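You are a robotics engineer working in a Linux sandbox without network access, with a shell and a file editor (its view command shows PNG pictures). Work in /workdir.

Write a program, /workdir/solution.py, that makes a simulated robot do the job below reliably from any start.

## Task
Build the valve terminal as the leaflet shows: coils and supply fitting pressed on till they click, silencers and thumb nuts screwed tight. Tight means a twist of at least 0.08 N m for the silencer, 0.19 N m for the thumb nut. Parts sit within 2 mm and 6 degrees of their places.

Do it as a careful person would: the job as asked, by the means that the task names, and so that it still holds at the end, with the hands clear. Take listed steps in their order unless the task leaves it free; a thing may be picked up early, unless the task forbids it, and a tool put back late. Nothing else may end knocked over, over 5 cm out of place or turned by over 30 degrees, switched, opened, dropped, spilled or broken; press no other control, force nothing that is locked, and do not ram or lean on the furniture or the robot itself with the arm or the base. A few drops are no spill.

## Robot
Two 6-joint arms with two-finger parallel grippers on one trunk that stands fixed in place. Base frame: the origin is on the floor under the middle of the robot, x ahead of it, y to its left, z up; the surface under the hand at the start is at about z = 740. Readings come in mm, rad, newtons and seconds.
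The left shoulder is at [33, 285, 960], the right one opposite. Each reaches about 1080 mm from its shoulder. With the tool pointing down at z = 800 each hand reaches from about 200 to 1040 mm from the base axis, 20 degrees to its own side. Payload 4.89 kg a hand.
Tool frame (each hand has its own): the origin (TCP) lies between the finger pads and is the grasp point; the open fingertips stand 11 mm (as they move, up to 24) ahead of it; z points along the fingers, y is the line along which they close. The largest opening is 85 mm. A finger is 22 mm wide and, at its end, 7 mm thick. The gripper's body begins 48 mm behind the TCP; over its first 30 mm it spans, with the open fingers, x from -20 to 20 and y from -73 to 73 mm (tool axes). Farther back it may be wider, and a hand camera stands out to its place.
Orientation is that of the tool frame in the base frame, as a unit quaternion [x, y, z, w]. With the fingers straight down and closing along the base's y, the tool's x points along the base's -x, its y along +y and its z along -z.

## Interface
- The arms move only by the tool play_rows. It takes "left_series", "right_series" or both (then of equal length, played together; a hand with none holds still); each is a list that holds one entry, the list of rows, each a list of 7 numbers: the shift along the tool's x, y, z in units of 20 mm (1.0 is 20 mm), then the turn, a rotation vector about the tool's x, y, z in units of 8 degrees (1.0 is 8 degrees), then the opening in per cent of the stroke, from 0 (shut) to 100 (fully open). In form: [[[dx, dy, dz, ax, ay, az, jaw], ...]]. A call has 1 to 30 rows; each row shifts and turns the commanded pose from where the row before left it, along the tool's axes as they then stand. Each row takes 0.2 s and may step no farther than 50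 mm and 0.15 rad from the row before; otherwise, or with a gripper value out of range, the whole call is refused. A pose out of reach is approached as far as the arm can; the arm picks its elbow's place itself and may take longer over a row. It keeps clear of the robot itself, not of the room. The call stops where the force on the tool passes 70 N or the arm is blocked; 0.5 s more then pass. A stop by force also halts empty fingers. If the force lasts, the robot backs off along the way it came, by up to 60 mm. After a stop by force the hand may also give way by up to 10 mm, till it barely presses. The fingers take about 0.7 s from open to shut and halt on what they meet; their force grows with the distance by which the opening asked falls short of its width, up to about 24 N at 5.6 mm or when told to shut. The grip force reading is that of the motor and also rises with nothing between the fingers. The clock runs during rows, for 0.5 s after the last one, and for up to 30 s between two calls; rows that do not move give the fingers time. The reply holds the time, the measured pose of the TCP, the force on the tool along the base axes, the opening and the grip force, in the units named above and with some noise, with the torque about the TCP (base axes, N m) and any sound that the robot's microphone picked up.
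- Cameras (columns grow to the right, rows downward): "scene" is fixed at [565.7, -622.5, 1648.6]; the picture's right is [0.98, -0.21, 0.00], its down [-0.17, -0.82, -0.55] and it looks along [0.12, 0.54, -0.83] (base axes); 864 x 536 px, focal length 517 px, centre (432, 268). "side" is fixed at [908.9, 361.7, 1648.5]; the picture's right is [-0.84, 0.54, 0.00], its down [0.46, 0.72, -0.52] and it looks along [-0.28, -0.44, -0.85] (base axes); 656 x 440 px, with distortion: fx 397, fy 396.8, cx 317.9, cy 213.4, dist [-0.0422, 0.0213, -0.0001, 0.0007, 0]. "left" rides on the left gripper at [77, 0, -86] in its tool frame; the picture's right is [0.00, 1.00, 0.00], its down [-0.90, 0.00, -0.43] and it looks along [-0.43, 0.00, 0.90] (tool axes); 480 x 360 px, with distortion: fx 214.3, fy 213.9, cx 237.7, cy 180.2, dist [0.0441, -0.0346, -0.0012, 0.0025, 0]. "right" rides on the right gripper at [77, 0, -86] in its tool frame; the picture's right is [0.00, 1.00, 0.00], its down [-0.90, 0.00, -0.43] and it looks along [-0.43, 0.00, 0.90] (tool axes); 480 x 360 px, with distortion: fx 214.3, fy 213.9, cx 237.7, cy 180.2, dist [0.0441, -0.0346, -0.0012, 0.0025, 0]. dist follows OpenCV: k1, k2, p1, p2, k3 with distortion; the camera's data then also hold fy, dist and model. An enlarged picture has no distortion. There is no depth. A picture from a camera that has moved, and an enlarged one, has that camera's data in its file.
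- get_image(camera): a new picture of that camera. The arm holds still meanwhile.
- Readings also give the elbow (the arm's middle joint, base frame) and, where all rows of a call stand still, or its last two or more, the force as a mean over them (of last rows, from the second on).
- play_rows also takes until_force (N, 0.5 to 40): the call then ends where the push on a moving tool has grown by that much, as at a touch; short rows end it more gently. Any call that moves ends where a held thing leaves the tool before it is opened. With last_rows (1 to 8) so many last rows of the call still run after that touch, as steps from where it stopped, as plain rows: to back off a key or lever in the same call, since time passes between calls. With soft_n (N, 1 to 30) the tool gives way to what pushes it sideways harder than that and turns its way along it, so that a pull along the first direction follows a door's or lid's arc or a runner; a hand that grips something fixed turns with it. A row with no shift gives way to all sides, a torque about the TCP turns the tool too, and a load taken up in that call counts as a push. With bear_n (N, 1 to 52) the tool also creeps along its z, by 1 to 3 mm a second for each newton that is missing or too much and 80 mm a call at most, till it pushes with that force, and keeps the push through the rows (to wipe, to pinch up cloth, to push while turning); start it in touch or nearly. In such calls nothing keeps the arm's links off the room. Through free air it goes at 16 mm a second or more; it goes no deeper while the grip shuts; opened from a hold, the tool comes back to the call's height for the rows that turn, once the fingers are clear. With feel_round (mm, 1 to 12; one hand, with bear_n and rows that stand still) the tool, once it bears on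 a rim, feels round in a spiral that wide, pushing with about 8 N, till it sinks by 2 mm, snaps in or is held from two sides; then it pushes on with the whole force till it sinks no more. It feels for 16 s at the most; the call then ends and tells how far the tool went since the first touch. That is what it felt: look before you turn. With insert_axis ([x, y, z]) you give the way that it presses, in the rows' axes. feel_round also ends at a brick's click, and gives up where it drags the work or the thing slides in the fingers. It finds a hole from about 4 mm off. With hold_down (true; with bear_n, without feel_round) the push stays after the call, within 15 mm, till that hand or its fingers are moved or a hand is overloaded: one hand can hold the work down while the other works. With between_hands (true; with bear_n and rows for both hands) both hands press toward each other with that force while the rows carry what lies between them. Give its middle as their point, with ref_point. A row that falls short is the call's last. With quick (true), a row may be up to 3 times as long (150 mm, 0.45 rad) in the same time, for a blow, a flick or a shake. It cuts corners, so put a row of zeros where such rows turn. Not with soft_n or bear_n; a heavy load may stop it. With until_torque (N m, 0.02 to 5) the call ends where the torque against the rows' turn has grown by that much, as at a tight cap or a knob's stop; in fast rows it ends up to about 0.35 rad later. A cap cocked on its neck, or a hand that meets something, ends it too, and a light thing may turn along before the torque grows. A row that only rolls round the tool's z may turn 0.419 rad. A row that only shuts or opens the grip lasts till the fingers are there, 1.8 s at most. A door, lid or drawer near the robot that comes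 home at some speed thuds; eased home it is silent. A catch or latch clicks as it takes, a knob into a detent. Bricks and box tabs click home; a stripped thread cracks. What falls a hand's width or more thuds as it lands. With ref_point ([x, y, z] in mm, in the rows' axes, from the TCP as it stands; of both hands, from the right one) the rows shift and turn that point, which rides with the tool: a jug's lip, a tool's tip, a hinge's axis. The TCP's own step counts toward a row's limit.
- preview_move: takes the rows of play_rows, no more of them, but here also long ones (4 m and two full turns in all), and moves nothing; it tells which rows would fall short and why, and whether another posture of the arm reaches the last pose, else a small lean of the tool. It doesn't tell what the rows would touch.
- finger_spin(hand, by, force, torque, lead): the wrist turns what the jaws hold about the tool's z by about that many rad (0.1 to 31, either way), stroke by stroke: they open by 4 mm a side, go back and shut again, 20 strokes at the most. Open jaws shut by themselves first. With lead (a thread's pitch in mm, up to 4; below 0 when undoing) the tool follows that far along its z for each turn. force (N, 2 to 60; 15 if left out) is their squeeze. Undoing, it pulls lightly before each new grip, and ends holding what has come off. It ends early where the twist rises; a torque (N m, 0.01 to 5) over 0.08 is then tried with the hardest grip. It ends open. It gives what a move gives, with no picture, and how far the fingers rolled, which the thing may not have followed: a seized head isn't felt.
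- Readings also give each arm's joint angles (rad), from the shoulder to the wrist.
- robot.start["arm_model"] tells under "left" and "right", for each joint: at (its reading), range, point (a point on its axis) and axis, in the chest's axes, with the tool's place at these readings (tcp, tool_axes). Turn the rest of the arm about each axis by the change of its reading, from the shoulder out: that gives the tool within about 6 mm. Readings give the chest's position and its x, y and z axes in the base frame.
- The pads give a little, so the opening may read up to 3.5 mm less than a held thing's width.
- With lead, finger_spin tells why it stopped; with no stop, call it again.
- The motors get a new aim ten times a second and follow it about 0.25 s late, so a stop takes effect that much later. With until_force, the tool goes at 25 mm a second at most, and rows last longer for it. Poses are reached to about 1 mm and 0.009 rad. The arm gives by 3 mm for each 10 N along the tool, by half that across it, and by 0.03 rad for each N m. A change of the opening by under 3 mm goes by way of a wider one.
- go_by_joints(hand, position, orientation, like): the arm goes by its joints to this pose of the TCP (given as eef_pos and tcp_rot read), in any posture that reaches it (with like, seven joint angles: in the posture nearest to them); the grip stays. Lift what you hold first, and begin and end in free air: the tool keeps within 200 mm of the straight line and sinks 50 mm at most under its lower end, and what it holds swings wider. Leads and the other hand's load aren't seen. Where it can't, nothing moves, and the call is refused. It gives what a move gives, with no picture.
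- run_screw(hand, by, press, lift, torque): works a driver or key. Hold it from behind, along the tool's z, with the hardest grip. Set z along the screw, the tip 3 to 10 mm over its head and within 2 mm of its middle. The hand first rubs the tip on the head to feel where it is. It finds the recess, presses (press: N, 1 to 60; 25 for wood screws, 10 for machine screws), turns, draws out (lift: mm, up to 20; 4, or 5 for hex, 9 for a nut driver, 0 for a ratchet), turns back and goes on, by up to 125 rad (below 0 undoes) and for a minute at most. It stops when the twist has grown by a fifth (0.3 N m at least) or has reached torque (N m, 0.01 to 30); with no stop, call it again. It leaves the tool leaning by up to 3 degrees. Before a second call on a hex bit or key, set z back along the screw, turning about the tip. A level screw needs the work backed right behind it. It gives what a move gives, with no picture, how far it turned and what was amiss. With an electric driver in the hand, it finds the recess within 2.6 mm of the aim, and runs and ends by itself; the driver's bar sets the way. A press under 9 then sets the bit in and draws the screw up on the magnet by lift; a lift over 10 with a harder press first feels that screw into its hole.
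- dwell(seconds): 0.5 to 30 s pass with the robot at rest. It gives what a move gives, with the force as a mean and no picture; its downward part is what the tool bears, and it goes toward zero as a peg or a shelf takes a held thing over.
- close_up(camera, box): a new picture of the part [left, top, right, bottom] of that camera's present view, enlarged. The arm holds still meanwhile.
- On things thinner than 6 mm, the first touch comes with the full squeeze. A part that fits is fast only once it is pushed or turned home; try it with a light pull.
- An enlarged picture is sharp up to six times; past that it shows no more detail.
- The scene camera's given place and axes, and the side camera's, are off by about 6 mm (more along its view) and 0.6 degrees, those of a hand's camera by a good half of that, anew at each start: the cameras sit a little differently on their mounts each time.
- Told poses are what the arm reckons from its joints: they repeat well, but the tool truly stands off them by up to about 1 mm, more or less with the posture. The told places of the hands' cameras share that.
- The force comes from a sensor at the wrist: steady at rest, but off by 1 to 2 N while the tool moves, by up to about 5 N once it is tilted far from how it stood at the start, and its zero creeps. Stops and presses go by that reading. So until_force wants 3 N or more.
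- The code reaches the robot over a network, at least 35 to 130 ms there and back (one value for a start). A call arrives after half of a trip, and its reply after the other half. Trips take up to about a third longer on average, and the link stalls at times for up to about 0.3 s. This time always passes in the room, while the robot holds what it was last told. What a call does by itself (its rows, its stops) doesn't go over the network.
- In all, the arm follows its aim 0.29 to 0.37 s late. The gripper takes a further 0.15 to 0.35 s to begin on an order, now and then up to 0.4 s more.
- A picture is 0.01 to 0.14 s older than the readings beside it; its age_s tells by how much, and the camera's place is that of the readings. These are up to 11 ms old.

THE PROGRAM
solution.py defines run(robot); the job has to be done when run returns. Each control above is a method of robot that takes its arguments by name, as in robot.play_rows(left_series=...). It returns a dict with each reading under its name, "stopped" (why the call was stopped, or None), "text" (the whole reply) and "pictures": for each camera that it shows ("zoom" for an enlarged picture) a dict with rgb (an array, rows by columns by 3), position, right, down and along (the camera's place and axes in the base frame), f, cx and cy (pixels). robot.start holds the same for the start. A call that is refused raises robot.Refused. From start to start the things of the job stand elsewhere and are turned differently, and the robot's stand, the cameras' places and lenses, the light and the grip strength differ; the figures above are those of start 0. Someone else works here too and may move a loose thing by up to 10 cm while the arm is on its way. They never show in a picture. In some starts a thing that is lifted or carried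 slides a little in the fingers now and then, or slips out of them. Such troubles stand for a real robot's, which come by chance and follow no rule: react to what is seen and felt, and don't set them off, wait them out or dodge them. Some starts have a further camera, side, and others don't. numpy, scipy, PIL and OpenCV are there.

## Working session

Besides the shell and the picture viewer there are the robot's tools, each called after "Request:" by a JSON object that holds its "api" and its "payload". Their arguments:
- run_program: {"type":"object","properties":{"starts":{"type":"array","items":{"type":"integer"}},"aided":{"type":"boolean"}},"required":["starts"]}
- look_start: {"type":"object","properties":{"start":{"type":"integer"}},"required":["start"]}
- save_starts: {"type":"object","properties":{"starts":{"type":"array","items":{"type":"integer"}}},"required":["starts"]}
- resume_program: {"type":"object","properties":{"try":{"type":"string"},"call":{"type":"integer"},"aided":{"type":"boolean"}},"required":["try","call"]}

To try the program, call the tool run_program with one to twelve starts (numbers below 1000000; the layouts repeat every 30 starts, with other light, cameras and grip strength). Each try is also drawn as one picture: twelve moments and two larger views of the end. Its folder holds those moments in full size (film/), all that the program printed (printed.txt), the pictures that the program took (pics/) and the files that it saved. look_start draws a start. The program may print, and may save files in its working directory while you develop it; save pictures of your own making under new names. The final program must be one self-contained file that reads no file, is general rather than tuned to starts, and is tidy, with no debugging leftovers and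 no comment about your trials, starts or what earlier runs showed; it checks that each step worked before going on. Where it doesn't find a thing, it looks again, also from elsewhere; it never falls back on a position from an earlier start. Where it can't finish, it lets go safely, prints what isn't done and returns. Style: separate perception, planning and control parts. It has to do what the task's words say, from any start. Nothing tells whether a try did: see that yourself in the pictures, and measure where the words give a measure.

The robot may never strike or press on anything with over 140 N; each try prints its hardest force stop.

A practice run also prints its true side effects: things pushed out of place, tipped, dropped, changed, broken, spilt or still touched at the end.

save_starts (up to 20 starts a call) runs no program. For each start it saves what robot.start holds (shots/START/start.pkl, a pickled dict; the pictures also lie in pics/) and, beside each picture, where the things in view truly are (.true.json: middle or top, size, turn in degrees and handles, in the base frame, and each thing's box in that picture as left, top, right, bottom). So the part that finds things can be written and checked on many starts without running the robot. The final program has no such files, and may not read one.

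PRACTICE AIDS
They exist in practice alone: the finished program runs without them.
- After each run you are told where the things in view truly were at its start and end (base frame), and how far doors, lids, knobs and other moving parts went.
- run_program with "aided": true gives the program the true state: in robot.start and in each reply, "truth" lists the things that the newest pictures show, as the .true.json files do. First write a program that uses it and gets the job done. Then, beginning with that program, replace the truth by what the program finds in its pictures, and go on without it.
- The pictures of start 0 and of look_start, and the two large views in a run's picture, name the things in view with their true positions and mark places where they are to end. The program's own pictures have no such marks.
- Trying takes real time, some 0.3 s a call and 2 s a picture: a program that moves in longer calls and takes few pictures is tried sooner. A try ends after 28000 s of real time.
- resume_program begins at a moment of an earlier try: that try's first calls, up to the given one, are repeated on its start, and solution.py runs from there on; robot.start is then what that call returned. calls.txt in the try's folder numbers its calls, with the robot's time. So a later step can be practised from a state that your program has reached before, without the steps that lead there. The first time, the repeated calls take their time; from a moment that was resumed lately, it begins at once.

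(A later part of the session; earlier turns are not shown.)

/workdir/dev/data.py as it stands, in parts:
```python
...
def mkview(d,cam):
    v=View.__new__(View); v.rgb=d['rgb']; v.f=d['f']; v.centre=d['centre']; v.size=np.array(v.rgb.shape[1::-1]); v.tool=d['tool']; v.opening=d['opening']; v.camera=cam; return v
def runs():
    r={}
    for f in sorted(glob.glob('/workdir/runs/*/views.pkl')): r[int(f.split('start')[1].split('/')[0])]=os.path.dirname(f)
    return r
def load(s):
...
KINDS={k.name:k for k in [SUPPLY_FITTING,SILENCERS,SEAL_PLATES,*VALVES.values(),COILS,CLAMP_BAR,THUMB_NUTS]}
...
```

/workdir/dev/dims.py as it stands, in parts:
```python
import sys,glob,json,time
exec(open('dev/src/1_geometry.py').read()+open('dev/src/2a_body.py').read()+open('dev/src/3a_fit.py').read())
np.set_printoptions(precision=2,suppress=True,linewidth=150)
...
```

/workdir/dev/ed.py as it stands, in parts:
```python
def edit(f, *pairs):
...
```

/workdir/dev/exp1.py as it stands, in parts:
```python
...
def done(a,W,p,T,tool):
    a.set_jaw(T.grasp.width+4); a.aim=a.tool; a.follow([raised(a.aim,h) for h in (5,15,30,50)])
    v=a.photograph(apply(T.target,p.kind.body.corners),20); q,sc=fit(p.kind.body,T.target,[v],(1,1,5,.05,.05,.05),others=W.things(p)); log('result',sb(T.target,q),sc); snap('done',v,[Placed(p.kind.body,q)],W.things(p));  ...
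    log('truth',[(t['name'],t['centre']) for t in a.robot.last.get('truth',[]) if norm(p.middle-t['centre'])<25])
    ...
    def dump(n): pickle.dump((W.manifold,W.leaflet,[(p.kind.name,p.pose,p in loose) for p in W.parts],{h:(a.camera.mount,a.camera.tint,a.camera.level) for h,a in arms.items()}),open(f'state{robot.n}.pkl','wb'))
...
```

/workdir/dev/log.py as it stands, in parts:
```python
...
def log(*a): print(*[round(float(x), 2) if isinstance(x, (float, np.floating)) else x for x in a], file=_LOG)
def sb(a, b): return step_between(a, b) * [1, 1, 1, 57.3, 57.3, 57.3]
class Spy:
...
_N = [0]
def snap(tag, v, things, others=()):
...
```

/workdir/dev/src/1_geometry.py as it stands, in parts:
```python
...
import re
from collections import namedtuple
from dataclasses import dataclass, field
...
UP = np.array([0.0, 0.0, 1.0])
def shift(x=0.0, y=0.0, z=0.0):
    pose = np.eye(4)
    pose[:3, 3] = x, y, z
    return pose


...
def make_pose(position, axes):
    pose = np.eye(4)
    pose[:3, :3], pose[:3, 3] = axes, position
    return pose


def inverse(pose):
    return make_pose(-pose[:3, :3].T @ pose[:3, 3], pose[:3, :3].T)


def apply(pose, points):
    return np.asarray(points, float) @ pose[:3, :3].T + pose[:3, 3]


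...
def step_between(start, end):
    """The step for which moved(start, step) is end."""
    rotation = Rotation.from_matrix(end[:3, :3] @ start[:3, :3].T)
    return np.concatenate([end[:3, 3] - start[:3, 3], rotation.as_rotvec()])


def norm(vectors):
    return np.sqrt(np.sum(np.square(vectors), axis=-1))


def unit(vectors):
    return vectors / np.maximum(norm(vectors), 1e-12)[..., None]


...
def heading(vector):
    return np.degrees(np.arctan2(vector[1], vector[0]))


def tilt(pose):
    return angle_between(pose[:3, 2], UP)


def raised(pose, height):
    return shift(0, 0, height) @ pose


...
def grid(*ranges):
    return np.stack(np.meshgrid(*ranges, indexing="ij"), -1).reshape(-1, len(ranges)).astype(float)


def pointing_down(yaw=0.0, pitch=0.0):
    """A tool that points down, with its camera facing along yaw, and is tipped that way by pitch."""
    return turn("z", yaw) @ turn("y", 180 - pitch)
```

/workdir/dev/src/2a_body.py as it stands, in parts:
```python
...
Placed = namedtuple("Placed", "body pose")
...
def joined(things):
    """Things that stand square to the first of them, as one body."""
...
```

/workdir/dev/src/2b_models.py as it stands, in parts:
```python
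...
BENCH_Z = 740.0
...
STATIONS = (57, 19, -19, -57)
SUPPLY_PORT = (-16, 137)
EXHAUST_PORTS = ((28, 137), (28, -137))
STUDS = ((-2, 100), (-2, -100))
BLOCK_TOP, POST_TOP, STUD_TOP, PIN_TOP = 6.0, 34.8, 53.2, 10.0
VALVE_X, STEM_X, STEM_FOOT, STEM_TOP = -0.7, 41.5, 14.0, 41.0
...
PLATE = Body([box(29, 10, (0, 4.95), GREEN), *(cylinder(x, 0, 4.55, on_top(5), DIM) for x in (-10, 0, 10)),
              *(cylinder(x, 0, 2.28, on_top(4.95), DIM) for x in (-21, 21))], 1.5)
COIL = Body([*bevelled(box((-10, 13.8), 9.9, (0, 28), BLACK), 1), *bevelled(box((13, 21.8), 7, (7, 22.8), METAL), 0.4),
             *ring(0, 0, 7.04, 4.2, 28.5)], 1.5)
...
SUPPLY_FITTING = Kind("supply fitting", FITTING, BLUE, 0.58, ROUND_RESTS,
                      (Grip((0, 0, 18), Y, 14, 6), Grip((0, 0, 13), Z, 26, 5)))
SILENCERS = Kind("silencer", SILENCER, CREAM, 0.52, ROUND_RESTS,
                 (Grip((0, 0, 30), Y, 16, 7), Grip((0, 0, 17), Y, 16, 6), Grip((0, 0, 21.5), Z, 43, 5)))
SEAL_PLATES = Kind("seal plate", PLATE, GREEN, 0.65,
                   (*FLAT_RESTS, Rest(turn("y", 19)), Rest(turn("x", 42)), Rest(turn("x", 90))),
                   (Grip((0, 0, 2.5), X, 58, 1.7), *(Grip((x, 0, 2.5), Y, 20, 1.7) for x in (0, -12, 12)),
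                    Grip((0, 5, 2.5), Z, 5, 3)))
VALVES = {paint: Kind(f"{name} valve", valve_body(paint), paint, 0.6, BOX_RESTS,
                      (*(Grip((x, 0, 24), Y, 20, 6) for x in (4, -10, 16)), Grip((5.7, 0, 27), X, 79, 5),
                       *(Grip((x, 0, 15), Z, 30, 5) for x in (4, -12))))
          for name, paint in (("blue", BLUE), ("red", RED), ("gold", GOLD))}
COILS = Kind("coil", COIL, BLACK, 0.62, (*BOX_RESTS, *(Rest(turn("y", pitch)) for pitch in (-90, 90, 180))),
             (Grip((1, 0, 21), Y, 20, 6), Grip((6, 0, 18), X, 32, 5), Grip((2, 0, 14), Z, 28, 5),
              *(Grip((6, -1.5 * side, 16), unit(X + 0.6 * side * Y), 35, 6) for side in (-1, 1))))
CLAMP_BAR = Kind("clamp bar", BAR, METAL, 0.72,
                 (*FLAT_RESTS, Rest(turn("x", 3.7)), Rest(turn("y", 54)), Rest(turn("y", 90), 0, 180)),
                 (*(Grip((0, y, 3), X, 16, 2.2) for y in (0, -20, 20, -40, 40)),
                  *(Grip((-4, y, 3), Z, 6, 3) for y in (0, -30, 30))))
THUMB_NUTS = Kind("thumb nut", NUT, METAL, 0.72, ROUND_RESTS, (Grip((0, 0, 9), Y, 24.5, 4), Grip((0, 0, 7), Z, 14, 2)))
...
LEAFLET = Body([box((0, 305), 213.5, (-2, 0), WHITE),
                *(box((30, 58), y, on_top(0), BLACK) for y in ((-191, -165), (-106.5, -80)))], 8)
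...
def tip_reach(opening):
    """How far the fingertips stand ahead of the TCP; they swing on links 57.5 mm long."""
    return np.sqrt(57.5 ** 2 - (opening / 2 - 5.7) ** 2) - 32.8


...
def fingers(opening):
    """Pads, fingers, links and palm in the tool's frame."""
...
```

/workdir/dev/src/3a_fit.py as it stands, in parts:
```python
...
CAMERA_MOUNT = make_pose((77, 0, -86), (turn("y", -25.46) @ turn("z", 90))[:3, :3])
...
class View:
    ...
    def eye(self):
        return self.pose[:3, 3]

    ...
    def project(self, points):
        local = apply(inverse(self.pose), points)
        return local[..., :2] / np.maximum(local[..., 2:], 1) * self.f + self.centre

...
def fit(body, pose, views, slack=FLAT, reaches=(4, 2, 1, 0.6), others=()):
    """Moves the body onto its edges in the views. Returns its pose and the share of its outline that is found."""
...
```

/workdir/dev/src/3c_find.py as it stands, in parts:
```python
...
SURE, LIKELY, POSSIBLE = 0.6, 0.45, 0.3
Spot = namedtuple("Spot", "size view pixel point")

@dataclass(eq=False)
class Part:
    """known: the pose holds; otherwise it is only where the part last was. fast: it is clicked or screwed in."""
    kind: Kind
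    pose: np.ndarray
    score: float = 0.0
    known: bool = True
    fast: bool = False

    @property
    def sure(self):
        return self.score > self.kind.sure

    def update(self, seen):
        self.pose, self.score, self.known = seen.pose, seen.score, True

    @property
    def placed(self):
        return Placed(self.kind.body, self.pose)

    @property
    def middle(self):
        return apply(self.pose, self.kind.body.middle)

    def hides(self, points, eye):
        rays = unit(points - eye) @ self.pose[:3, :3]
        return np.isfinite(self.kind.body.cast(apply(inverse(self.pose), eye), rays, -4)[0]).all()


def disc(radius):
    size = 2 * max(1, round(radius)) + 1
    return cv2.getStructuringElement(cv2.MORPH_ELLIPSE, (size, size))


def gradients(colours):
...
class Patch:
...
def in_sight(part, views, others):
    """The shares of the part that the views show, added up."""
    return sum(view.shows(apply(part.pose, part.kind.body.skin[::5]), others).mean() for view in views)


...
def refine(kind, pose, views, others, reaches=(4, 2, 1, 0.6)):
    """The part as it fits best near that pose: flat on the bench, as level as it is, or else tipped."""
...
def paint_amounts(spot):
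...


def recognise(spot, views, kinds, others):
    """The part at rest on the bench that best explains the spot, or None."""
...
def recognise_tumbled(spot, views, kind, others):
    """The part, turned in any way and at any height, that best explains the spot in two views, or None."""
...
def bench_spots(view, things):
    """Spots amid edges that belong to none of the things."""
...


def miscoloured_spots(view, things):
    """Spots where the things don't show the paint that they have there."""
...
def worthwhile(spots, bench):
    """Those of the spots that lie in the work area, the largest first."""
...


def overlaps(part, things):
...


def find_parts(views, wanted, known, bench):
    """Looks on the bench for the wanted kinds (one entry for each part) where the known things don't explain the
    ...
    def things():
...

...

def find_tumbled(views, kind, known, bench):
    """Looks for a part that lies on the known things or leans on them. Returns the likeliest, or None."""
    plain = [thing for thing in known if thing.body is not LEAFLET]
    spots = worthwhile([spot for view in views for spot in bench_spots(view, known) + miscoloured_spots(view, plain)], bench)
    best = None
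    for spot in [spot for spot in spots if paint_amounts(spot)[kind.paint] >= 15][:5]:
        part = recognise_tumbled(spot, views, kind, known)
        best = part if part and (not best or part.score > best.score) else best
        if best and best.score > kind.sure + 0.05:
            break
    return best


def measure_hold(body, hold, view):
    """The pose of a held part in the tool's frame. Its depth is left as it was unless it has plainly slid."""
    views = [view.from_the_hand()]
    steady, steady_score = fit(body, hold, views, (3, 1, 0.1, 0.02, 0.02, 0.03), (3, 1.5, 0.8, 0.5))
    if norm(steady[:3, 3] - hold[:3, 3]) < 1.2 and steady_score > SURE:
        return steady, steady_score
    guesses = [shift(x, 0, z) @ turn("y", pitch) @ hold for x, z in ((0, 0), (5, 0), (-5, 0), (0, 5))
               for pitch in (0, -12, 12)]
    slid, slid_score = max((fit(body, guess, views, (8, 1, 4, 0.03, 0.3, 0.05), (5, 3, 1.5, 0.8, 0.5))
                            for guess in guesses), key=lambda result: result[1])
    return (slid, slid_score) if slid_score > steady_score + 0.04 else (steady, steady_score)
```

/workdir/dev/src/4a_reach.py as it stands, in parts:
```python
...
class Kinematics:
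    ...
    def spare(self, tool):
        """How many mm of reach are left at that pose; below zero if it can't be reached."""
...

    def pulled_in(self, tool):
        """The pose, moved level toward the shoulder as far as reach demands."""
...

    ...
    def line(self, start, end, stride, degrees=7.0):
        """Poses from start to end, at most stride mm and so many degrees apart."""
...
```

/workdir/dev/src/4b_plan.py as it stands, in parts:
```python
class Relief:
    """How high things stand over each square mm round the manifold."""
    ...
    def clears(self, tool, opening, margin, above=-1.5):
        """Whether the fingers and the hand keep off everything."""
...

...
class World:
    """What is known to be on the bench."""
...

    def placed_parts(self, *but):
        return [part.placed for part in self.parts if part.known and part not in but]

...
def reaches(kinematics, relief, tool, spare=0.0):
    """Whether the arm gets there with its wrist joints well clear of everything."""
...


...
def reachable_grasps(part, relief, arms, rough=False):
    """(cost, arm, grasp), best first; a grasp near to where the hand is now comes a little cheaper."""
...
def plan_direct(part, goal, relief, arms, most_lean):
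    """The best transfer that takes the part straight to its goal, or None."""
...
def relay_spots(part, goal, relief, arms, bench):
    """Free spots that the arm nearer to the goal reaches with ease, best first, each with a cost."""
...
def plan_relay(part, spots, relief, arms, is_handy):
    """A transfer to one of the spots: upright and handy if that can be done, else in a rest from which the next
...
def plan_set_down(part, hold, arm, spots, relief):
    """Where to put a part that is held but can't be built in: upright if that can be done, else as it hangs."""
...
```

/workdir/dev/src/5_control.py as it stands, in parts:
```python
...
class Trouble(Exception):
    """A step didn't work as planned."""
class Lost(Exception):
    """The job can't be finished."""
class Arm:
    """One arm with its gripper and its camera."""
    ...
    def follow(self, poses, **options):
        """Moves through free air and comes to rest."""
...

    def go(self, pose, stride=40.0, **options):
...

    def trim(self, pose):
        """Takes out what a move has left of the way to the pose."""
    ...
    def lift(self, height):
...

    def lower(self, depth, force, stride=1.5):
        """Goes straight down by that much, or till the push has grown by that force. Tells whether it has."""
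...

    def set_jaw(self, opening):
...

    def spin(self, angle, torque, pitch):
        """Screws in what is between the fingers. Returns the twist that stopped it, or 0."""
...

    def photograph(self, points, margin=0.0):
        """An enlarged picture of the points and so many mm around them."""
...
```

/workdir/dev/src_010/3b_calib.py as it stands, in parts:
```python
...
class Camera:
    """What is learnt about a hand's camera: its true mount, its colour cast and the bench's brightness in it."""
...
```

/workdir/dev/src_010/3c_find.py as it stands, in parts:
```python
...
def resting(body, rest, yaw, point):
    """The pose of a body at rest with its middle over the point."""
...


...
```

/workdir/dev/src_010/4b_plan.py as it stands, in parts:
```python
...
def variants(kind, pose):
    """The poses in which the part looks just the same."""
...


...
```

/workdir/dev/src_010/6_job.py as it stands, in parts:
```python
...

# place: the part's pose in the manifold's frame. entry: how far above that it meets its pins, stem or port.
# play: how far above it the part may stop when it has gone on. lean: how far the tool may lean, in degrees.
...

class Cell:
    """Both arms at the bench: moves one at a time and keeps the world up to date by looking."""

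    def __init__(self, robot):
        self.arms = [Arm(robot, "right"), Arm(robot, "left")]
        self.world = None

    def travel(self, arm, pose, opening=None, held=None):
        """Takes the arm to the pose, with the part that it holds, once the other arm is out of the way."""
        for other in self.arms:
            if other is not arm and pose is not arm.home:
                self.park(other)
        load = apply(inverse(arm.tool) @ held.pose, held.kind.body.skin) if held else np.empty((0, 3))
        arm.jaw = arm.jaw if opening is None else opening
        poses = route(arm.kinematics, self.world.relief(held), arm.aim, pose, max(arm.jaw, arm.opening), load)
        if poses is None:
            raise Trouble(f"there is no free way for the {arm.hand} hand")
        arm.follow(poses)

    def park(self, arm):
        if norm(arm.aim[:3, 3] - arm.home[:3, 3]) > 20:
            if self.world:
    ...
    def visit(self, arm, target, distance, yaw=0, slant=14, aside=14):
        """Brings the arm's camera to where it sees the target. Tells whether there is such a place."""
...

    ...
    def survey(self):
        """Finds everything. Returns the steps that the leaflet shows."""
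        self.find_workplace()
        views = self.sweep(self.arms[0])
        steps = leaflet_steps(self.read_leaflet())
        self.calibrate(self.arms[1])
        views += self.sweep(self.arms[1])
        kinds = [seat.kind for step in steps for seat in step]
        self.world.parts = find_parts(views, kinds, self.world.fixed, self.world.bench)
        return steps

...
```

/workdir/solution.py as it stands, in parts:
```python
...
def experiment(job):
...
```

```bash
cd /workdir; python - <<'E'
import sys; sys.path.insert(0,'dev')
from ed import edit
edit('6_job.py',
(('# place: the part','class Cell:'),'''@dataclass(eq=False)
class Seat:
    """place: the part's pose in the manifold's frame. entry: how far above that it meets its pins, stem or port.
    play: how far above it the part may stop when it has gone on. lean: how far the tool may lean, in degrees.
    torque: the twist that counts as tight."""
    kind: Kind
    place: np.ndarray
    entry: float
    play: float
    lean: float
    snaps: bool = False
    torque: float = 0.0


THREAD_PITCH = 1.0
ATTEMPTS = 16

# Where to try, along and across the pads, when a part stands on the rim of its seat.
HOPS = sorted(grid(np.arange(-3, 4) * 1.2, np.arange(-2, 3) * 1.2), key=lambda hop: np.hypot(hop[0], 1.3 * hop[1]))


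def leaflet_steps(valve_order):
    """The seats of each step."""
    return [[Seat(SUPPLY_FITTING, shift(*SUPPLY_PORT, -0.5), 7, 3.5, 21, snaps=True),
             *(Seat(SILENCERS, shift(*port, -0.5), 7, 4.8, 2, torque=0.08) for port in EXHAUST_PORTS)],
            [Seat(SEAL_PLATES, shift(0, y, 0), PIN_TOP, 2.5, 31) for y in STATIONS],
            [Seat(VALVES[paint], shift(VALVE_X, y, 5), PIN_TOP - 5, 2.2, 31) for paint, y in zip(valve_order, STATIONS)],
            [Seat(COILS, shift(VALVE_X + STEM_X, y, 5 + STEM_FOOT), STEM_TOP - STEM_FOOT, 6, 21, snaps=True)
             for y in STATIONS],
            [Seat(CLAMP_BAR, shift(STUDS[0][0], 0, 35), STUD_TOP - 35, 3, 11)],
            [Seat(THUMB_NUTS, shift(*stud, 41), STUD_TOP - 41, 10, 2, torque=0.19) for stud in STUDS]]


'''),
('        arm.follow(poses)\n','        arm.follow(poses)\n        if poses[-1][2, 3] > pose[2, 3] + 0.5:\n            arm.go(pose, 4, until_force=8)\n'),
(('        kinds = [seat.kind for step in steps',None),'''        kinds, world = [seat.kind for step in steps for seat in step], self.world
        world.parts = [Part(kind, world.bench, known=False) for kind in kinds]
        for seen in find_parts(views, kinds, world.fixed, world.bench):
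            world.take_in(seen)
        return steps

    def review(self, point, yaws=(-50, 50), distance=270):
        """Looks round the point from two sides and brings the parts there up to date. Returns the views."""
        world, point = self.world, np.array([*point[:2], BENCH_Z + 10])
        arm = min(self.arms, key=lambda a: norm(a.kinematics.base - point) + 0.3 * norm(a.aim[:3, 3] - point))
        views = [arm.photograph(point[None], distance - 140) for yaw in yaws if self.visit(arm, point, distance, yaw)]
        for part in world.parts:
            others = world.things(part)
            if part.known and not part.fast and in_sight(part, views, others) > 1:
                seen = refine(part.kind, part.pose, views, others)
                part.known = seen.score > POSSIBLE
                if seen.sure:
                    part.update(seen)
        missing = [part.kind for part in world.parts if not part.known]
        for seen in find_parts(views, missing, world.things(), world.bench):
            if seen.score > seen.kind.sure + 0.05:
                world.take_in(seen)
        return views

    def search(self, part, goal):
        """Looks for a part that isn't known: round where it last was, at its goal, and then all over the bench."""
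        places = sorted(apply(self.world.bench, grid((-130, 20, 170), range(-360, 361, 180), [0])),
                        key=lambda place: norm(place - part.middle))
        guesses, sightings = [part.pose, goal], [Part(part.kind, part.pose)]

        def sighted(views):
            if not part.known:
                sightings.append(find_stray(views, part.kind, guesses, self.world.things(), self.world.bench))
                if sightings[-1].sure:
                    part.update(sightings[-1])
            return part.known

        for place in (part.middle, *places):
            if sighted(self.review(place)):
                return
            first = sightings[-1]
            if first.score > LIKELY or len(sightings) == 2:
                guesses.append(first.pose)
                if sighted(self.review(first.middle if first.score > LIKELY else place, (-100, 0, 100), 240)):
                    return
                second = sightings[-1]
                if norm(first.middle - second.middle) < 5 and min(first.score, second.score) > part.kind.sure - 0.1:
                    break
        best = max(sightings, key=lambda seen: seen.score)
        if best.score > LIKELY:
            part.update(best)

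    def look_at(self, arm, part):
        """Measures the part anew from where the arm is. Tells whether it is still there."""
        view = arm.photograph(apply(part.pose, part.kind.body.corners), 12)
        others = self.world.things(part)
        seen = refine(part.kind, part.pose, [view], others, (6, 4, 2, 1, 0.6))
        if seen.score < part.kind.sure + 0.1:
            again = recognise(Spot(0, view, view.project(part.middle), part.middle), [view], [part.kind], others)
            seen = again if again and again.score > seen.score + 0.05 and not overlaps(again, others) else seen
        if seen.score > LIKELY:
            part.update(seen)
        part.known = seen.score > LIKELY or (seen.score > POSSIBLE and part.sure)
        return part.known

    def locate(self, arm, things, point):
        """How these things lie off their known poses for this arm, as it stands, near that point."""
        view, whole = arm.photograph(point[None], 75), joined(things)
        others = [other for other in self.world.things() if not any(other.pose is thing.pose for thing in things)]
        pose, score = fit(*whole, [view], (3, 3, 0.3, 0.002, 0.002, 0.01), (3, 1.5, 0.8, 0.5), others)
        return pose @ inverse(whole.pose) if score > LIKELY else np.eye(4)


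class Planner:
    """Decides which part is moved next, and how."""

    def __init__(self, world, arms, steps):
        self.world, self.arms, self.seats, self.built = world, arms, list(itertools.chain(*steps)), {}

    def open_seats(self):
        return [seat for seat in self.seats if seat not in self.built]

    def loose(self):
        return [part for part in self.world.parts if part.known and part not in self.built.values()]

    def goal(self, seat):
        return self.world.manifold @ seat.place

    def last_seat(self, kind):
        return [seat for seat in self.seats if seat.kind is kind][-1]

    def is_in(self, part, seat):
        """Whether the part sits on the seat, fastened or not."""
        error = min((step_between(self.goal(seat), pose) for pose in variants(part.kind, part.pose)),
                    key=lambda step: norm(step[3:]))
        return (part.known and norm(error[:2]) < 3 and abs(error[2]) < seat.play + 0.7 and
                norm(error[3:]) < np.radians(12 if seat.snaps or seat.torque else 4))

    def base(self, seat):
        """What shows where the seat is: a coil's own valve, or else the manifold with the parts nearby."""
        point = self.goal(seat)[:3, 3]
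        near = sorted(self.built.values(), key=lambda part: norm(part.middle - point))
        if seat.kind is COILS:
            return [part.placed for part in near if part.kind.body not in (COIL, PLATE)][:1]
        return [self.world.fixed[0], *(part.placed for part in near if norm(part.middle - point) < 90)]

    def finished(self, relief, before=None):
        """The relief with the terminal built up to that seat."""
        seats = itertools.takewhile(lambda seat: seat is not before, self.seats)
        return Relief(self.world.bench, [Placed(seat.kind.body, self.goal(seat)) for seat in seats], relief)

    def direct(self, part, seat):
        return plan_direct(part, self.goal(seat), self.world.relief(part), self.arms, seat.lean)

    def relay(self, part, seat, least_way=0):
        """A transfer to a free spot that stays free and from which the part can be built in."""
        relief, goal = self.world.relief(part), self.goal(seat)
        spots = [(spot, cost) for spot, cost in relay_spots(part, goal, self.finished(relief), self.arms, self.world.bench)
                 if norm(spot - part.middle) > least_way]
        later = self.finished(relief, before=seat)
        return plan_relay(part, spots, relief, self.arms, lambda there: plan_direct(there, goal, later, self.arms, seat.lean))

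    def onward(self, part, seat):
        return self.direct(part, seat) or self.relay(part, seat)

    def aside(self, part):
        return self.relay(part, self.last_seat(part.kind), least_way=60)

    def choose(self, seat):
        """The part to move next for this seat, and a function that plans its transfer."""
        def urgency(part):
            x, y, _ = apply(inverse(self.world.manifold), part.middle)
            transfer = self.direct(part, seat)
            return not (-45 < x < 70 and abs(y) < 165), transfer.cost if transfer else np.inf

        parts = sorted((part for part in self.loose() if part.kind is seat.kind), key=urgency)
        if not parts:
            raise Lost(f"a {seat.kind.name} is nowhere to be seen")
        for part in parts:
            if self.onward(part, seat):
                return part, partial(self.onward, part, seat)
        for count, part in itertools.product((1, 2, 3), parts):
            neighbours = sorted(self.loose(), key=lambda other: norm(other.middle - part.middle))[1:5]
            for group in itertools.combinations(neighbours, count):
                if reachable_grasps(part, self.world.relief(part, *group), self.arms, rough=True):
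                    for other in filter(self.aside, group):
                        return other, partial(self.aside, other)
        parts[0].known = False
        raise Trouble(f"no hand can get at the {seat.kind.name}")

    def gets_hemmed_in(self, part):
        """Whether the valves and coils, once built in, would stand in the way of grasping this part."""
        ground = self.world.ground
        now, later = (reachable_grasps(part, relief, self.arms)
                      for relief in (ground, self.finished(ground, before=self.last_seat(CLAMP_BAR))))
        return bool(part.known and now and (not later or later[0][0] > now[0][0] + 15) and self.aside(part))


class Job:
    """Builds the terminal seat by seat."""

    def __init__(self, robot):
        self.robot, self.cell, self.planner = robot, Cell(robot), None
        self.part = None    # the part that is being handled
        self.hold = None    # its pose in the tool's frame while it is held

    @property
    def world(self):
        return self.cell.world

    def approach(self, plan):
        """Brings a hand over the part and plans its transfer from what the hand sees there."""
        transfer = plan()
        for _ in range(4):
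            if not transfer:
                break
            arm = transfer.arm
            over = arm.kinematics.pulled_in(raised(transfer.grasp.tool, 55))
            self.cell.travel(arm, over, max(transfer.grasp.opening, 45))
            if not self.cell.look_at(arm, self.part):
                raise Trouble(f"the {self.part.kind.name} isn't where it was")
            earlier, transfer = transfer, plan()
            change = step_between(earlier.grasp.tool, transfer.grasp.tool) if transfer else None
            if transfer and transfer.arm is arm and norm(change[:3]) < 15 and norm(change[3:]) < 0.3:
                return transfer
        if not transfer:
            raise Trouble(f"there is no way to grasp the {self.part.kind.name}")
        return transfer

    def grasp(self, arm, grasp):
        name = self.part.kind.name
        self.cell.travel(arm, raised(grasp.tool, 25), grasp.opening)
        arm.trim(raised(grasp.tool, 25))
        if arm.lower(arm.aim[2, 3] - grasp.tool[2, 3], 5, 2.5):
            if arm.tool[2, 3] - grasp.tool[2, 3] > 2.5:
                raise Trouble(f"the fingers met something beside the {name}")
            arm.lift(1)
        hold = shift(0, -apply(inverse(arm.tool), grasp.tool[:3, 3])[1], 0) @ inverse(arm.tool) @ grasp.pose
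        arm.set_jaw(0)
        if not -4 < arm.opening - grasp.width < 3 and (grasp.exact or not arm.holding):
            arm.set_jaw(grasp.opening)
            raise Trouble(f"the fingers missed the {name}")
        self.hold = hold

    def check_hold(self, arm):
        self.part.pose = arm.tool @ self.hold
        if not arm.holding:
            raise Trouble(f"the {self.part.kind.name} slipped out")

    def carry(self, arm, pose):
        """Takes the held part to that pose and sees how it then sits in the fingers."""
        body = self.part.kind.body
        self.check_hold(arm)
        self.cell.travel(arm, pose @ inverse(self.hold), held=self.part)
        self.check_hold(arm)
        hold, score = measure_hold(body, self.hold, arm.photograph(apply(self.part.pose, body.corners), 6))
        if score > POSSIBLE:
            self.hold = hold
        self.check_hold(arm)

    def let_go(self, arm, wider):
        self.part.pose, self.hold = arm.tool @ self.hold, None
        arm.set_jaw(arm.opening + wider)
        arm.lift(50)

    def set_down(self, arm, target):
        """Puts the held part on the bench."""
        self.carry(arm, raised(target, 15))
        tool = raised(target, 15) @ inverse(self.hold)
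        if tilt(tool) > 115 and reaches(arm.kinematics, self.world.relief(self.part), raised(tool, -10)):
            arm.go(tool)
        arm.lower(25, 4)
        self.let_go(arm, 8)

    def aim(self, arm, seat, target):
        """The pose of the tool that puts the held part in its seat, from what the hand sees just above it."""
        self.carry(arm, raised(target, seat.entry + 10))
        tool = self.cell.locate(arm, self.planner.base(seat), target[:3, 3]) @ target @ inverse(self.hold)
        if not (self.world.relief(self.part).clears(raised(tool, 1.5), arm.opening, 1) and
                arm.kinematics.spare(raised(tool, seat.entry)) > 0):
            raise Trouble(f"the {seat.kind.name} has slid too far in the fingers")
        return tool

    def feel_in(self, arm, seat, tool, hops):
        """Lowers the part onto its seat; where it stands on the rim, lifts it and tries close by.
        Tells whether it has gone on."""
        across = unit(tool[:3, 1] * (1, 1, 0))
        for x, y in hops:
            start = shift(*(x * np.cross(across, UP) + y * across)) @ raised(tool, seat.entry + 3)
            arm.follow([raised(arm.aim, max(0, start[2, 3] - arm.aim[2, 3])), *arm.kinematics.line(arm.aim, start, 40)])
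            arm.trim(start)
            for force in (4, 5, 7, 9):
                before = arm.tool[2, 3] - tool[2, 3]
                arm.lower(before + 5, force)
                self.check_hold(arm)
                height = arm.tool[2, 3] - tool[2, 3]
                if height < seat.play or arm.clicked:
                    return True
                if before - height < 0.5 and height > seat.entry - 2.5:
                    break
        return False

    def put_on(self, arm, seat, target):
        """Puts the held part on its seat. Returns its pose when it is all the way home."""
        arm.lift(30)
        for count in (5, 25):
            tool = self.aim(arm, seat, target)
            if self.feel_in(arm, seat, tool, HOPS[:count]):
                return tool @ self.hold
        raise Trouble(f"the {seat.kind.name} didn't go onto its seat")

    def press_home(self, arm, home):
        """Presses the part on till it clicks: in the grip, and if need be with the fingertips from above."""
        for force in (8, 14):
            if not arm.clicked:
                arm.lower(10, force, 1.0)
        self.let_go(arm, 4)
        if not arm.clicked:
            top = apply(home, (0, 0, self.part.kind.body.high[:, 2].max()))
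            touching = make_pose(top, arm.aim[:3, :3]) @ shift(0, 0, -tip_reach(0))
            arm.set_jaw(0)
            arm.go(raised(touching, 12))
            arm.lower(35, 35, 1.0)
            gap = arm.tool[2, 3] - touching[2, 3]
            arm.lift(45)
            arm.set_jaw(45)
            if not arm.clicked and abs(gap) > 1.2:
                raise Trouble(f"the {self.part.kind.name} didn't click")

    def screw_tight(self, arm, seat, home):
        """Turns the part till it is tight, and once more from a fresh grip to be sure of it."""
        width, tight = arm.opening, 0
        for margin in (0.055,) * 6 + (0.03,) * 4:
            upright = shift(*home[:2, 3], arm.tool[2, 3]) @ pointing_down(heading(-arm.tool[:3, 0]))
            error = step_between(arm.tool, upright)
            if arm.jaw > 0 or norm(error[:3]) > 1.5 or norm(error[3:]) > 0.04:
                arm.set_jaw(width + 8)
                arm.go(upright)
                arm.trim(upright)
            tight += arm.spin(31, seat.torque + margin, THREAD_PITCH) > seat.torque + 0.02
            if tight == 2 or arm.opening < width:
                break
        self.hold = inverse(arm.tool) @ home
        self.let_go(arm, 3)
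        if tight < 2:
            raise Trouble(f"the {seat.kind.name} didn't get tight")

    def confirm(self, arm, seat):
        """Checks in a picture that the part sits in its place."""
        part, goal = self.part, self.planner.goal(seat)
        offset = self.cell.locate(arm, self.planner.base(seat), goal[:3, 3])
        view = arm.photograph(apply(goal, part.kind.body.corners), 12)
        seen = refine(part.kind, offset @ goal, [view], self.world.things(part))
        part.pose = inverse(offset) @ seen.pose
        if seen.score < POSSIBLE or not self.planner.is_in(part, seat):
            raise Trouble(f"the {part.kind.name} isn't in its place")
        part.pose, part.fast = goal, bool(seat.snaps or seat.torque)
        self.planner.built[seat] = part

    def move(self, part, plan, seat=None):
        """Carries out one transfer: onto the seat, or to another place on the bench."""
        self.part = part
        arm, grasp, target, final, _ = self.approach(plan)
        on_seat = final and self.planner.is_in(part, seat)
        if not on_seat or seat.snaps or seat.torque:
            self.grasp(arm, grasp)
            arm.sounds = ""
            if not final:
                arm.lift(30)
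                self.set_down(arm, target)
                return
            home = shift(*part.pose[:2, 3], target[2, 3]) if on_seat else self.put_on(arm, seat, target)
            if seat.snaps:
                self.press_home(arm, home)
            elif seat.torque:
                self.screw_tight(arm, seat, home)
            else:
                self.let_go(arm, 4)
        self.confirm(arm, seat)

    def working_arm(self):
        return max(self.cell.arms, key=lambda arm: norm(arm.aim[:3, 3] - arm.home[:3, 3]))

    def empty_hand(self):
        """Gets the working hand clear, and puts down what it holds."""
        arm = self.working_arm()
        if arm.aim[2, 3] < BENCH_Z + 130:
            arm.lift(40)
        if self.hold is None:
            return
        self.part.pose = arm.tool @ self.hold
        if not arm.holding:
            self.part.known, self.hold = False, None
            return
        relief = self.world.relief(self.part)
        spots = relay_spots(self.part, arm.tool, self.planner.finished(relief), [arm], self.world.bench)
        spots = [(spot, cost) for spot, cost in spots if norm((spot - self.part.middle)[:2]) > 50]
        target = plan_set_down(self.part, self.hold, arm, spots, relief)
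        if target is None:
            arm.lower(arm.aim[2, 3] - BENCH_Z, 4, 2.5)
            self.let_go(arm, 4)
        else:
            self.set_down(arm, target)

    def recover(self):
        """Empties the hand and looks how things stand where the trouble was."""
        place, planner = self.working_arm().tool[:3, 3], self.planner
        self.empty_hand()
        if self.part and not self.part.known:
            self.cell.search(self.part, planner.goal(planner.open_seats()[0]))
        elif self.part:
            self.cell.review(place)
        for seat, part in list(planner.built.items()):
            if planner.is_in(part, seat):
                part.pose = planner.goal(seat)
            else:
                del planner.built[seat]

    def attempt(self, action):
        """Tries the action once, and recovers from any trouble that it meets."""
        self.part = None
        for step in [action] + [self.recover] * 4:
            try:
                return step()
            except (Trouble, self.robot.Refused) as trouble:
                print(f"Trouble: {trouble}")
        raise Lost("the hand can't get clear")

    def advance(self, seat):
        for part in self.world.parts:
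            if part.kind is seat.kind and not part.known:
                self.cell.search(part, self.planner.goal(seat))
        self.move(*self.planner.choose(seat), seat)

    def make_room(self):
        for part in self.planner.loose():
            for _ in range(3):
                if self.planner.gets_hemmed_in(part):
                    self.attempt(partial(self.move, part, partial(self.planner.aside, part)))

    def build(self):
        steps = self.cell.survey()
        self.planner = Planner(self.world, self.cell.arms, steps)
        self.fill_seats(first_valve=steps[2][0])

    def fill_seats(self, first_valve):
        tries = Counter()
        while self.planner.open_seats():
            seat = self.planner.open_seats()[0]
            if seat is first_valve and not tries[seat]:
                self.make_room()
            tries[seat] += 1
            if tries[seat] > ATTEMPTS:
                raise Lost(f"too many tries with the {seat.kind.name} have failed")
            self.attempt(partial(self.advance, seat))

    def finish(self):
        """Leaves both hands empty and clear, and says what isn't done."""
        for action in (self.empty_hand, *(partial(self.cell.park, arm) for arm in self.cell.arms)):
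            try:
                action()
            except (Trouble, self.robot.Refused) as trouble:
                print(f"While clearing up: {trouble}")
        missing = [seat.kind.name for seat in self.planner.open_seats()] if self.planner else ["everything"]
        print(f"Not done: {', '.join(missing)}." if missing else "The valve terminal is built.")


def run(robot):
    job = Job(robot)
    try:
        job.build()
    except (Trouble, Lost, robot.Refused) as trouble:
        print(f"Giving up: {trouble}")
    finally:
        job.finish()
'''))
edit('1_geometry.py',('from collections import namedtuple','from collections import Counter, namedtuple'))
edit('4b_plan.py',('    def placed_parts(','''    def take_in(self, seen):
        """Takes a sighting for the nearest part of its kind that isn't known."""
        missing = [part for part in self.parts if part.kind is seen.kind and not part.known]
        min(missing, key=lambda part: norm(part.middle - seen.middle)).update(seen)

    def placed_parts('''))
edit('3c_find.py',(('def find_tumbled(','def measure_hold'),'''def find_stray(views, kind, guesses, known, bench):
    """The likeliest sighting of a part: at one of the guessed poses, at rest on the bench, or lying on or against
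    the known things."""
    def sightings():
        yield from (refine(kind, pose, views, known, (6, 4, 2, 1, 0.6)) for pose in guesses)
        yield from find_parts(views, [kind], known, bench)
        plain = [thing for thing in known if thing.body is not LEAFLET]
        spots = [spot for view in views for spot in bench_spots(view, known) + miscoloured_spots(view, plain)]
        spots = [spot for spot in worthwhile(spots, bench) if paint_amounts(spot)[kind.paint] >= 15]
        yield from (recognise_tumbled(spot, views, kind, known) for spot in spots[:5])

    best = Part(kind, guesses[0])
    for seen in sightings() if views else ():
        if seen and seen.score > best.score and not overlaps(seen, known):
            best = seen
        if best.score > kind.sure + 0.05:
            break
    return best


'''))
E
cat > dev/hooks.py <<'E'

# ---- dev hooks ----
import builtins as _b, random
def print(*a, file=None):
    if file is None: _b.print('!!', *[str(x).replace('; the commanded pose is now the measured one', '') for x in a], file=_LOG)
    else: _b.print(*a, file=file)
_last = {}
def _wrap(owner, name, after=None, before=None):
    real = owner[name] if isinstance(owner, dict) else getattr(owner, name)
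    def f(*a, **k):
        c = before(*a, **k) if before else None
        r = real(*a, **k)
        if after: after(r, c, *a, **k)
        return r
    owner.__setitem__(name, f) if isinstance(owner, dict) else setattr(owner, name, f)
def _fit(r, c, body, pose, views, *a, **k): _last.update(fit=(body, pose, r, views))
_wrap(globals(), 'fit', _fit)
_wrap(globals(), 'refine', lambda r, c, kind, pose, *a: _last.update(refine=(pose, r)))
_wrap(Arm, 'photograph', lambda r, c, *a, **k: _last.update(view=r))
def _raw(v): return dict(rgb=v.rgb, f=v.f, centre=v.centre, tool=v.tool, opening=v.opening), (v.camera.mount, v.camera.tint, v.camera.level)
def _state(job):
    W = job.world; built = {job.planner.seats.index(s): W.parts.index(p) for s, p in job.planner.built.items()} if job.planner else {}
    return dict(M=W.manifold, L=W.leaflet, order=_last['order'], parts=[(p.kind.name, p.pose, p.score, p.known, p.fast) for p in W.parts], built=built,
                cams=[(a.camera.mount, a.camera.tint, a.camera.level, a.jaw) for a in job.cell.arms], aims=[a.aim for a in job.cell.arms], truth=job.robot.last.get('truth'))
def _keep(tag, v, body, pose, others=(), prior=None):
    snap(tag, v, [Placed(body, pose)], others)
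    name = [k.name for k in _KINDS.values() if k.body is body]
    if name: pickle.dump((*_raw(v), name, pose, prior, _state(_last['job'])), open(f'd{_N[0]:03d}_{tag}.pkl', 'wb'))
_KINDS = {k.name: k for k in [SUPPLY_FITTING, SILENCERS, SEAL_PLATES, *VALVES.values(), COILS, CLAMP_BAR, THUMB_NUTS]}
def _s(p): return f'{p.kind.name}{p.middle.round()}t{tilt(p.pose):.0f}s{p.score:.2f}'
def _look(r, c, cell, arm, p): _keep('look', _last['view'], *p.placed, cell.world.things(p), c); log(f'look d{_N[0]}', _s(p), 'moved', sb(c, p.pose).round(1), r)
_wrap(Cell, 'look_at', _look, lambda cell, arm, p: p.pose)
def _hold(r, c, body, hold, v): _keep('hold', v, body, v.tool @ r[0], (), hold); log(f'hold d{_N[0]}', sb(hold, r[0]).round(1), r[1])
_wrap(globals(), 'measure_hold', _hold)
def _loc(r, c, cell, arm, things, *a):
    b, p, res, vs = _last['fit']; _keep('base', vs[0], b, res[0], [o for o in cell.world.things() if not any(o.pose is t.pose for t in things)]); log(f'base d{_N[0]}', sb(p, res[0]).round(1), res[1])
_wrap(Cell, 'locate', _loc)
_confirm = Job.confirm
def _conf(job, arm, seat):
    try: return _confirm(job, arm, seat)
    finally:
        p, r = _last['refine']; _keep('done', _last['view'], *r.placed, job.world.things(job.part), p); log(f'confirm d{_N[0]}', r.kind.name, sb(p, r.pose).round(1), r.score)
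Job.confirm = _conf
_wrap(Job, 'approach', lambda t, c, job, plan: log('pick', job.part.kind.name, t.arm.hand, 'final' if t.final else f'relay to {t.target[:3, 3].round()} tilt {tilt(t.target):.0f}', 'w', t.grasp.width, t.grasp.opening, 'lean', round(180 - tilt(t.grasp.tool)), 'cost', round(t.cost), '' if t.grasp.exact else 'rough'))
_wrap(Job, 'feel_in', lambda r, c, job, arm, seat, tool, hops: log('in', seat.kind.name, r, sb(tool, arm.tool)[:3].round(1), 'calls', job.robot.n - c), lambda job, *a: job.robot.n)
def _rev(views, c, cell, point, *a):
    _N[0] += 1; pickle.dump(([_raw(v) for v in views], c[1], _state(_last['job'])), open(f'd{_N[0]:03d}_views.pkl', 'wb'))
    log(f'review d{_N[0]}', point[:2].round(), len(views), f'{_time.process_time() - c[2]:.0f}s', *[_s(p) if p.known else 'GONE ' + p.kind.name for p, (k, m) in zip(cell.world.parts, c[0]) if k != p.known or norm(m - p.middle) > 4])
_wrap(Cell, 'review', _rev, lambda cell, *a: ([(p.known, p.middle) for p in cell.world.parts], _state(_last['job']), _time.process_time()))
_wrap(globals(), 'find_stray', lambda r, c, *a: log('stray', _s(r), f'{_time.process_time() - c:.0f}s'), lambda *a: _time.process_time())
def _fp(r, c, views, wanted, *a):
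    if len(wanted) == 18: pickle.dump(([_raw(v) for v in views], _state(_last['job']), None), open('d000_views.pkl', 'wb'))
_wrap(globals(), 'find_parts', _fp)
_wrap(Cell, 'survey', lambda r, c, cell: log('survey', sum(p.known for p in cell.world.parts), *[_s(p) for p in cell.world.parts if not p.sure]))
_wrap(Cell, 'calibrate', lambda r, c, cell, arm: log('calibrated', arm.hand, r[:3, 3], sb(CAMERA_MOUNT, arm.camera.mount), _last['fit'][2][1]))
_wrap(Cell, 'read_leaflet', lambda r, c, cell: (log('order', r), _last.update(order=r)))
def _dump(job, *a):
    if not job.planner or not job.robot.n: return
    log(f'== call {job.robot.n} built {len(job.planner.built)} sim {job.robot.last["time"]:.0f}s real {_time.time() - job.robot.t0:.0f}s cpu {_time.process_time():.0f}s')
    pickle.dump(_state(job), open(f'state{job.robot.n}.pkl', 'wb'))
def _before(job, *a):
    _dump(job)
    if len(job.planner.built) >= STOP or _time.time() - job.robot.t0 > LIMIT: raise Lost('dev stop')
_wrap(Job, 'attempt', before=_before)
_wrap(Job, 'finish', before=_dump)
_wrap(Job, '__init__', lambda r, c, job, robot: _last.update(job=job))
_run = run
RESUME, STOP, LIMIT = None, 99, 3000
def run(robot):
    robot = Spy(robot); robot.last = robot.start
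    if not RESUME: return _run(robot)
    first = pickle.load(open(f"/workdir/shots/{int(RESUME.split('start')[1].split('/')[0]) % 30}/start.pkl", 'rb'))
    robot.start = {**first, **robot.start, 'pictures': first['pictures']}
    d = pickle.load(open('/workdir/runs/' + RESUME, 'rb')); _last['order'] = d['order']
    job = Job(robot); W = job.cell.world = World(d['M'], d['L']); steps = leaflet_steps(d['order']); job.planner = Planner(W, job.cell.arms, steps)
    W.parts = [Part(_KINDS[n], *r) for n, *r in d['parts']]; job.planner.built = {job.planner.seats[i]: W.parts[j] for i, j in d['built'].items()}
    for a, c in zip(job.cell.arms, d['cams']): a.camera.mount, a.camera.tint, a.camera.level, a.jaw = c
    if 'experiment' in globals(): return experiment(job)
    try: job.fill_seats(steps[2][0])
    except Lost as e: print('Giving up', e)
    job.finish()
E
cat >> dev/data.py <<'E'
def mkworld(d,s):
    W=World(d['M'],d['L']); W.parts=[Part(KINDS[n],*r) for n,*r in d['parts']]
    st=pickle.load(open(f'/workdir/shots/{s%30}/start.pkl','rb')); rob=types.SimpleNamespace(start=st); arms=[Arm(rob,'right'),Arm(rob,'left')]
    for a,aim in zip(arms,d.get('aims',())): a.aim=aim
    P=Planner(W,arms,leaflet_steps(d['order'])); P.built={P.seats[i]:W.parts[j] for i,j in d['built'].items()}
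    return W,P
def mkviews(raw): return [mkview(d,Camera(*c)) for d,c in raw]
def ps(p): return f'{p.kind.name}{p.middle.round()}t{tilt(p.pose):.0f}s{p.score:.2f}' if p else None
def sno(f): return int(f.split('start')[1].split('/')[0])
E
cat > dev/tplan.py <<'E'
from data import *
import time
def simulate(P,seat,maxn=6):
    txt=seat.kind.name.split()[-1][:3]+':'
    for k in range(maxn):
        try: p,plan=P.choose(seat)
        except (Trouble,Lost) as e:
            p=[q for q in P.world.parts if not q.known][0]; p.known=True; txt+=f'NONE{apply(inverse(P.world.bench),p.middle).round()}t{tilt(p.pose):.0f}'; break
        T=plan(); txt+=('' if p.kind is seat.kind else f'({p.kind.name})')+f"{T.arm.hand[0]}{T.cost:.0f}"+(f"/{180-tilt(T.grasp.tool):.0f}°" if tilt(T.grasp.tool)<175 else '')+('' if T.final else f'>t{tilt(T.target):.0f} ')
        p.pose=T.target
        if 1<tilt(p.pose)<80: p.pose=resting(p.kind.body,p.kind.rests[0],heading(p.pose[:3,0]),p.middle)
        if T.final: break
    else: txt+='LOOP'
    return p,txt
def old(s):
    V,M=load(s); L,F=pickle.load(open(runs()[s]+'/found.pkl','rb'))
    return mkworld(dict(M=M['right'],L=L,order=(5,6,7,5),parts=F,built={}),s)
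if __name__=='__main__':
  for s in ([int(a) for a in sys.argv[1:]] or runs()):
    if not os.path.exists(runs()[s]+'/found.pkl'): continue
    W,P=old(s); t=time.time(); out=[]
    for seat in P.seats:
        if seat is P.seats[7]:
            for p in P.loose():
                if P.gets_hemmed_in(p): p.pose=P.aside(p).target; out.append('room:'+p.kind.name)
        p,txt=simulate(P,seat); p.pose=P.goal(seat); P.built[seat]=p
        if len(txt)>7: out.append(txt)
    print(s,f'{time.time()-t:.0f}s',*out,flush=True)
E
export OMP_NUM_THREADS=1 OPENBLAS_NUM_THREADS=1; timeout 550 python dev/tplan.py
```

```text
14 42s fit:r12/10° sil:l17/20°>t0 l6 pla:l21/30° room:thumb nut val:l25/10° coi:r18/10° coi:r21/30°>t0 r12 bar:r18/10° nut:r2>t0 l3
7 25s fit:r37/30°>t0 l2 pla:l12/9° room:thumb nut bar:NONE[144.  83.   6.]t16
33 17s bar:r11/9°
40 18s pla:l38/50° room:blue valve bar:r9/6°
41 19s
42 19s fit:r19/20° pla:l32/30° coi:r19/10°
43 23s room:blue valve coi:r17/10°>t0 r11
47 20s val:l19/10°
48 20s sil:NONE[ -26. -170.    7.]t90 bar:r49>t54 l3
52 19s pla:l13/9° room:clamp bar
53 31s fit:l15/10° val:l33/20° coi:l11/10°>t0 l8 coi:r22/10° coi:r59/40°>t0 r20/10° bar:r26/20°>t0 l5 nut:r2>t0 l9
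56 19s fit:l49/30°>t90 l16/30°>t0 l2 val:l19/10° val:l29/10° coi:r19/10° coi:r18/10°
57 32s sil:r6>t0 l4 pla:l27/20° room:coil val:l42/20° val:l27/10° coi:r14/10°
```

```bash
cd /workdir; cat dev/tfind.py dev/truth.py; export OMP_NUM_THREADS=1 OPENBLAS_NUM_THREADS=1; (timeout 560 python dev/tfind.py 7 14 33 40 41 42 43 > /tmp/a.txt 2>&1 &  timeout 560 python dev/tfind.py 47 48 52 53 56 57 > /tmp/b.txt 2>&1; wait); cat /tmp/a.txt /tmp/b.txt
```

```text
from data import *
import time
ALL=[SUPPLY_FITTING,*[SILENCERS]*2,*[SEAL_PLATES]*4,VALVES[BLUE],VALVES[BLUE],VALVES[RED],VALVES[GOLD],*[COILS]*4,CLAMP_BAR,*[THUMB_NUTS]*2]
def draw(v,things,sc=1):
    im=cv2.resize(np.ascontiguousarray(v.rgb[:,:,::-1]),None,fx=sc,fy=sc,interpolation=cv2.INTER_CUBIC)
    for b,p in things:
        if apply(inverse(v.pose),apply(p,b.middle))[2]<20: continue
        o=visible_outline(v,b,p)
        for q in (v.project(apply(p,o.points))+.5)*sc-.5: cv2.circle(im,tuple(np.int32(q*16)),8,(255,0,255),-1,cv2.LINE_AA,4)
    return im
if __name__=='__main__':
  for s in ([int(a) for a in sys.argv[1:]] or runs()):
    V,M=load(s); M=M['right']; B=shift(M[0,3],M[1,3],BENCH_Z)@turn('z',heading(M[:3,0]))
    t=time.time(); lv=[v for h,t_,v in V if t_=='leaflet'][0]; L=find_leaflet(lv,B); t1=time.time()-t
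    known=[Placed(MANIFOLD,M),Placed(RACKS,B),Placed(MARKINGS,B),Placed(NEXT_STATION,B),Placed(LEAFLET,L),Placed(LEAFLET_FOOT,L@inverse(LEAFLET_LEAN)),Placed(LEAFLET_FOOT,B@NEXT_LEAFLET@inverse(LEAFLET_LEAN)),Placed(LEAFLET,B@NEXT_LEAFLET)]
    views=[v for h,t_,v in V if t_=='survey']
    n=[0]; real=S.recognise
    def rec(*a):
        n[0]+=1; t0=time.time(); r=real(*a)
        if os.environ.get("VERB"): print("  seed",apply(inverse(B),a[0].at_height(a[1],750)[0]).round(),r and (r.kind.name,round(r.score,2)),round(time.time()-t0,1),flush=True)
        return r
    S.recognise=rec
    t=time.time(); F=find_parts(views,ALL,known,B); S.recognise=real
    print(s,'leaflet',apply(inverse(B),L[:3,3]).round(),round(heading(L[:3,1])-90,1),round(fit(LEAFLET,L,[lv],reaches=(3,))[1],2),f'{t1:.1f}s; parts',len(F),f'{time.time()-t:.0f}s seeds {n[0]}', 'min score %.2f'%min(p.score for p in F))
    for T in truth(s):
        c=[(norm(p.middle-T['centre']),i) for i,p in enumerate(F) if p.kind.name in T['name']]
        if not c or min(c)[0]>3: print('   MISS',T['name'],T['centre'],T['tilt'],c and round(min(c)[0],1))
    for p in F:
        tilt=angle_between(p.pose[:3,2],UP)
        if p.score<.6 or (tilt>5 and p.kind is not SEAL_PLATES): print('   ',p.kind.name,p.middle.round(),'tilt %.0f score %.2f'%(tilt,p.score))
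    pickle.dump((L,[(p.kind.name,p.pose,p.score) for p in F]),open(runs()[s]+'/found.pkl','wb'))
import json,glob
def truth(s):
    th={}
    for f in glob.glob(f'/workdir/shots/{s%30}/pics/*.true.json'):
        for t in json.load(open(f))['things']: th[(t['name'],tuple(t['centre']))]=t
    return list(th.values())
7 leaflet [157. -22.   1.] 8.2 0.95 0.4s; parts 18 157s seeds 155 min score 0.52
   MISS clamp bar [542.0, -135.0, 743.0] 0 231.5
    silencer [ 427. -296.  761.] tilt 2 score 0.60
    silencer [ 517. -274.  761.] tilt 0 score 0.56
    supply fitting [ 480. -219.  747.] tilt 90 score 0.58
    clamp bar [ 772. -107.  755.] tilt 76 score 0.83
    thumb nut [ 571. -323.  745.] tilt 13 score 0.65
    gold valve [418. -84. 760.] tilt 0 score 0.52
14 leaflet [199.  86.   1.] -1.0 0.97 0.4s; parts 18 18s seeds 21 min score 0.63
33 leaflet [204.  68.   1.] 7.6 0.94 0.4s; parts 18 18s seeds 21 min score 0.64
    clamp bar [ 637. -103.  754.] tilt 14 score 0.96
40 leaflet [172.   2.   1.] 4.6 0.94 0.4s; parts 18 24s seeds 100 min score 0.56
    clamp bar [505. -65. 749.] tilt 6 score 0.93
    thumb nut [579. -75. 746.] tilt 5 score 0.83
    gold valve [625. 143. 759.] tilt 1 score 0.56
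41 leaflet [195. -74.   1.] -3.9 0.94 0.4s; parts 18 32s seeds 53 min score 0.60
    clamp bar [533.  95. 754.] tilt 9 score 0.94
42 leaflet [203.  21.   1.] -5.2 0.93 0.4s; parts 18 115s seeds 149 min score 0.55
   MISS clamp bar [661.0, 34.0, 750.0] 3 7.7
    blue valve [918.  95. 760.] tilt 3 score 0.55
43 leaflet [199.  -9.   1.] -0.6 0.96 0.4s; parts 18 27s seeds 72 min score 0.58
    coil [ 993. -270.  755.] tilt 179 score 0.79
    gold valve [830. 232. 760.] tilt 1 score 0.58
Traceback (most recent call last):
  File "/workdir/dev/tfind.py", line 1, in <module>
    from data import *
  File "/workdir/dev/data.py", line 40, in <module>
    KINDS={k.name:k for k in [SUPPLY_FITTING,SILENCERS,SEAL_PLATES,*VALVES.values(),COILS,CLAMP_BAR,THUMB_NUTS]}
                              ^^^^^^^^^^^^^^
NameError: name 'SUPPLY_FITTING' is not defined
```

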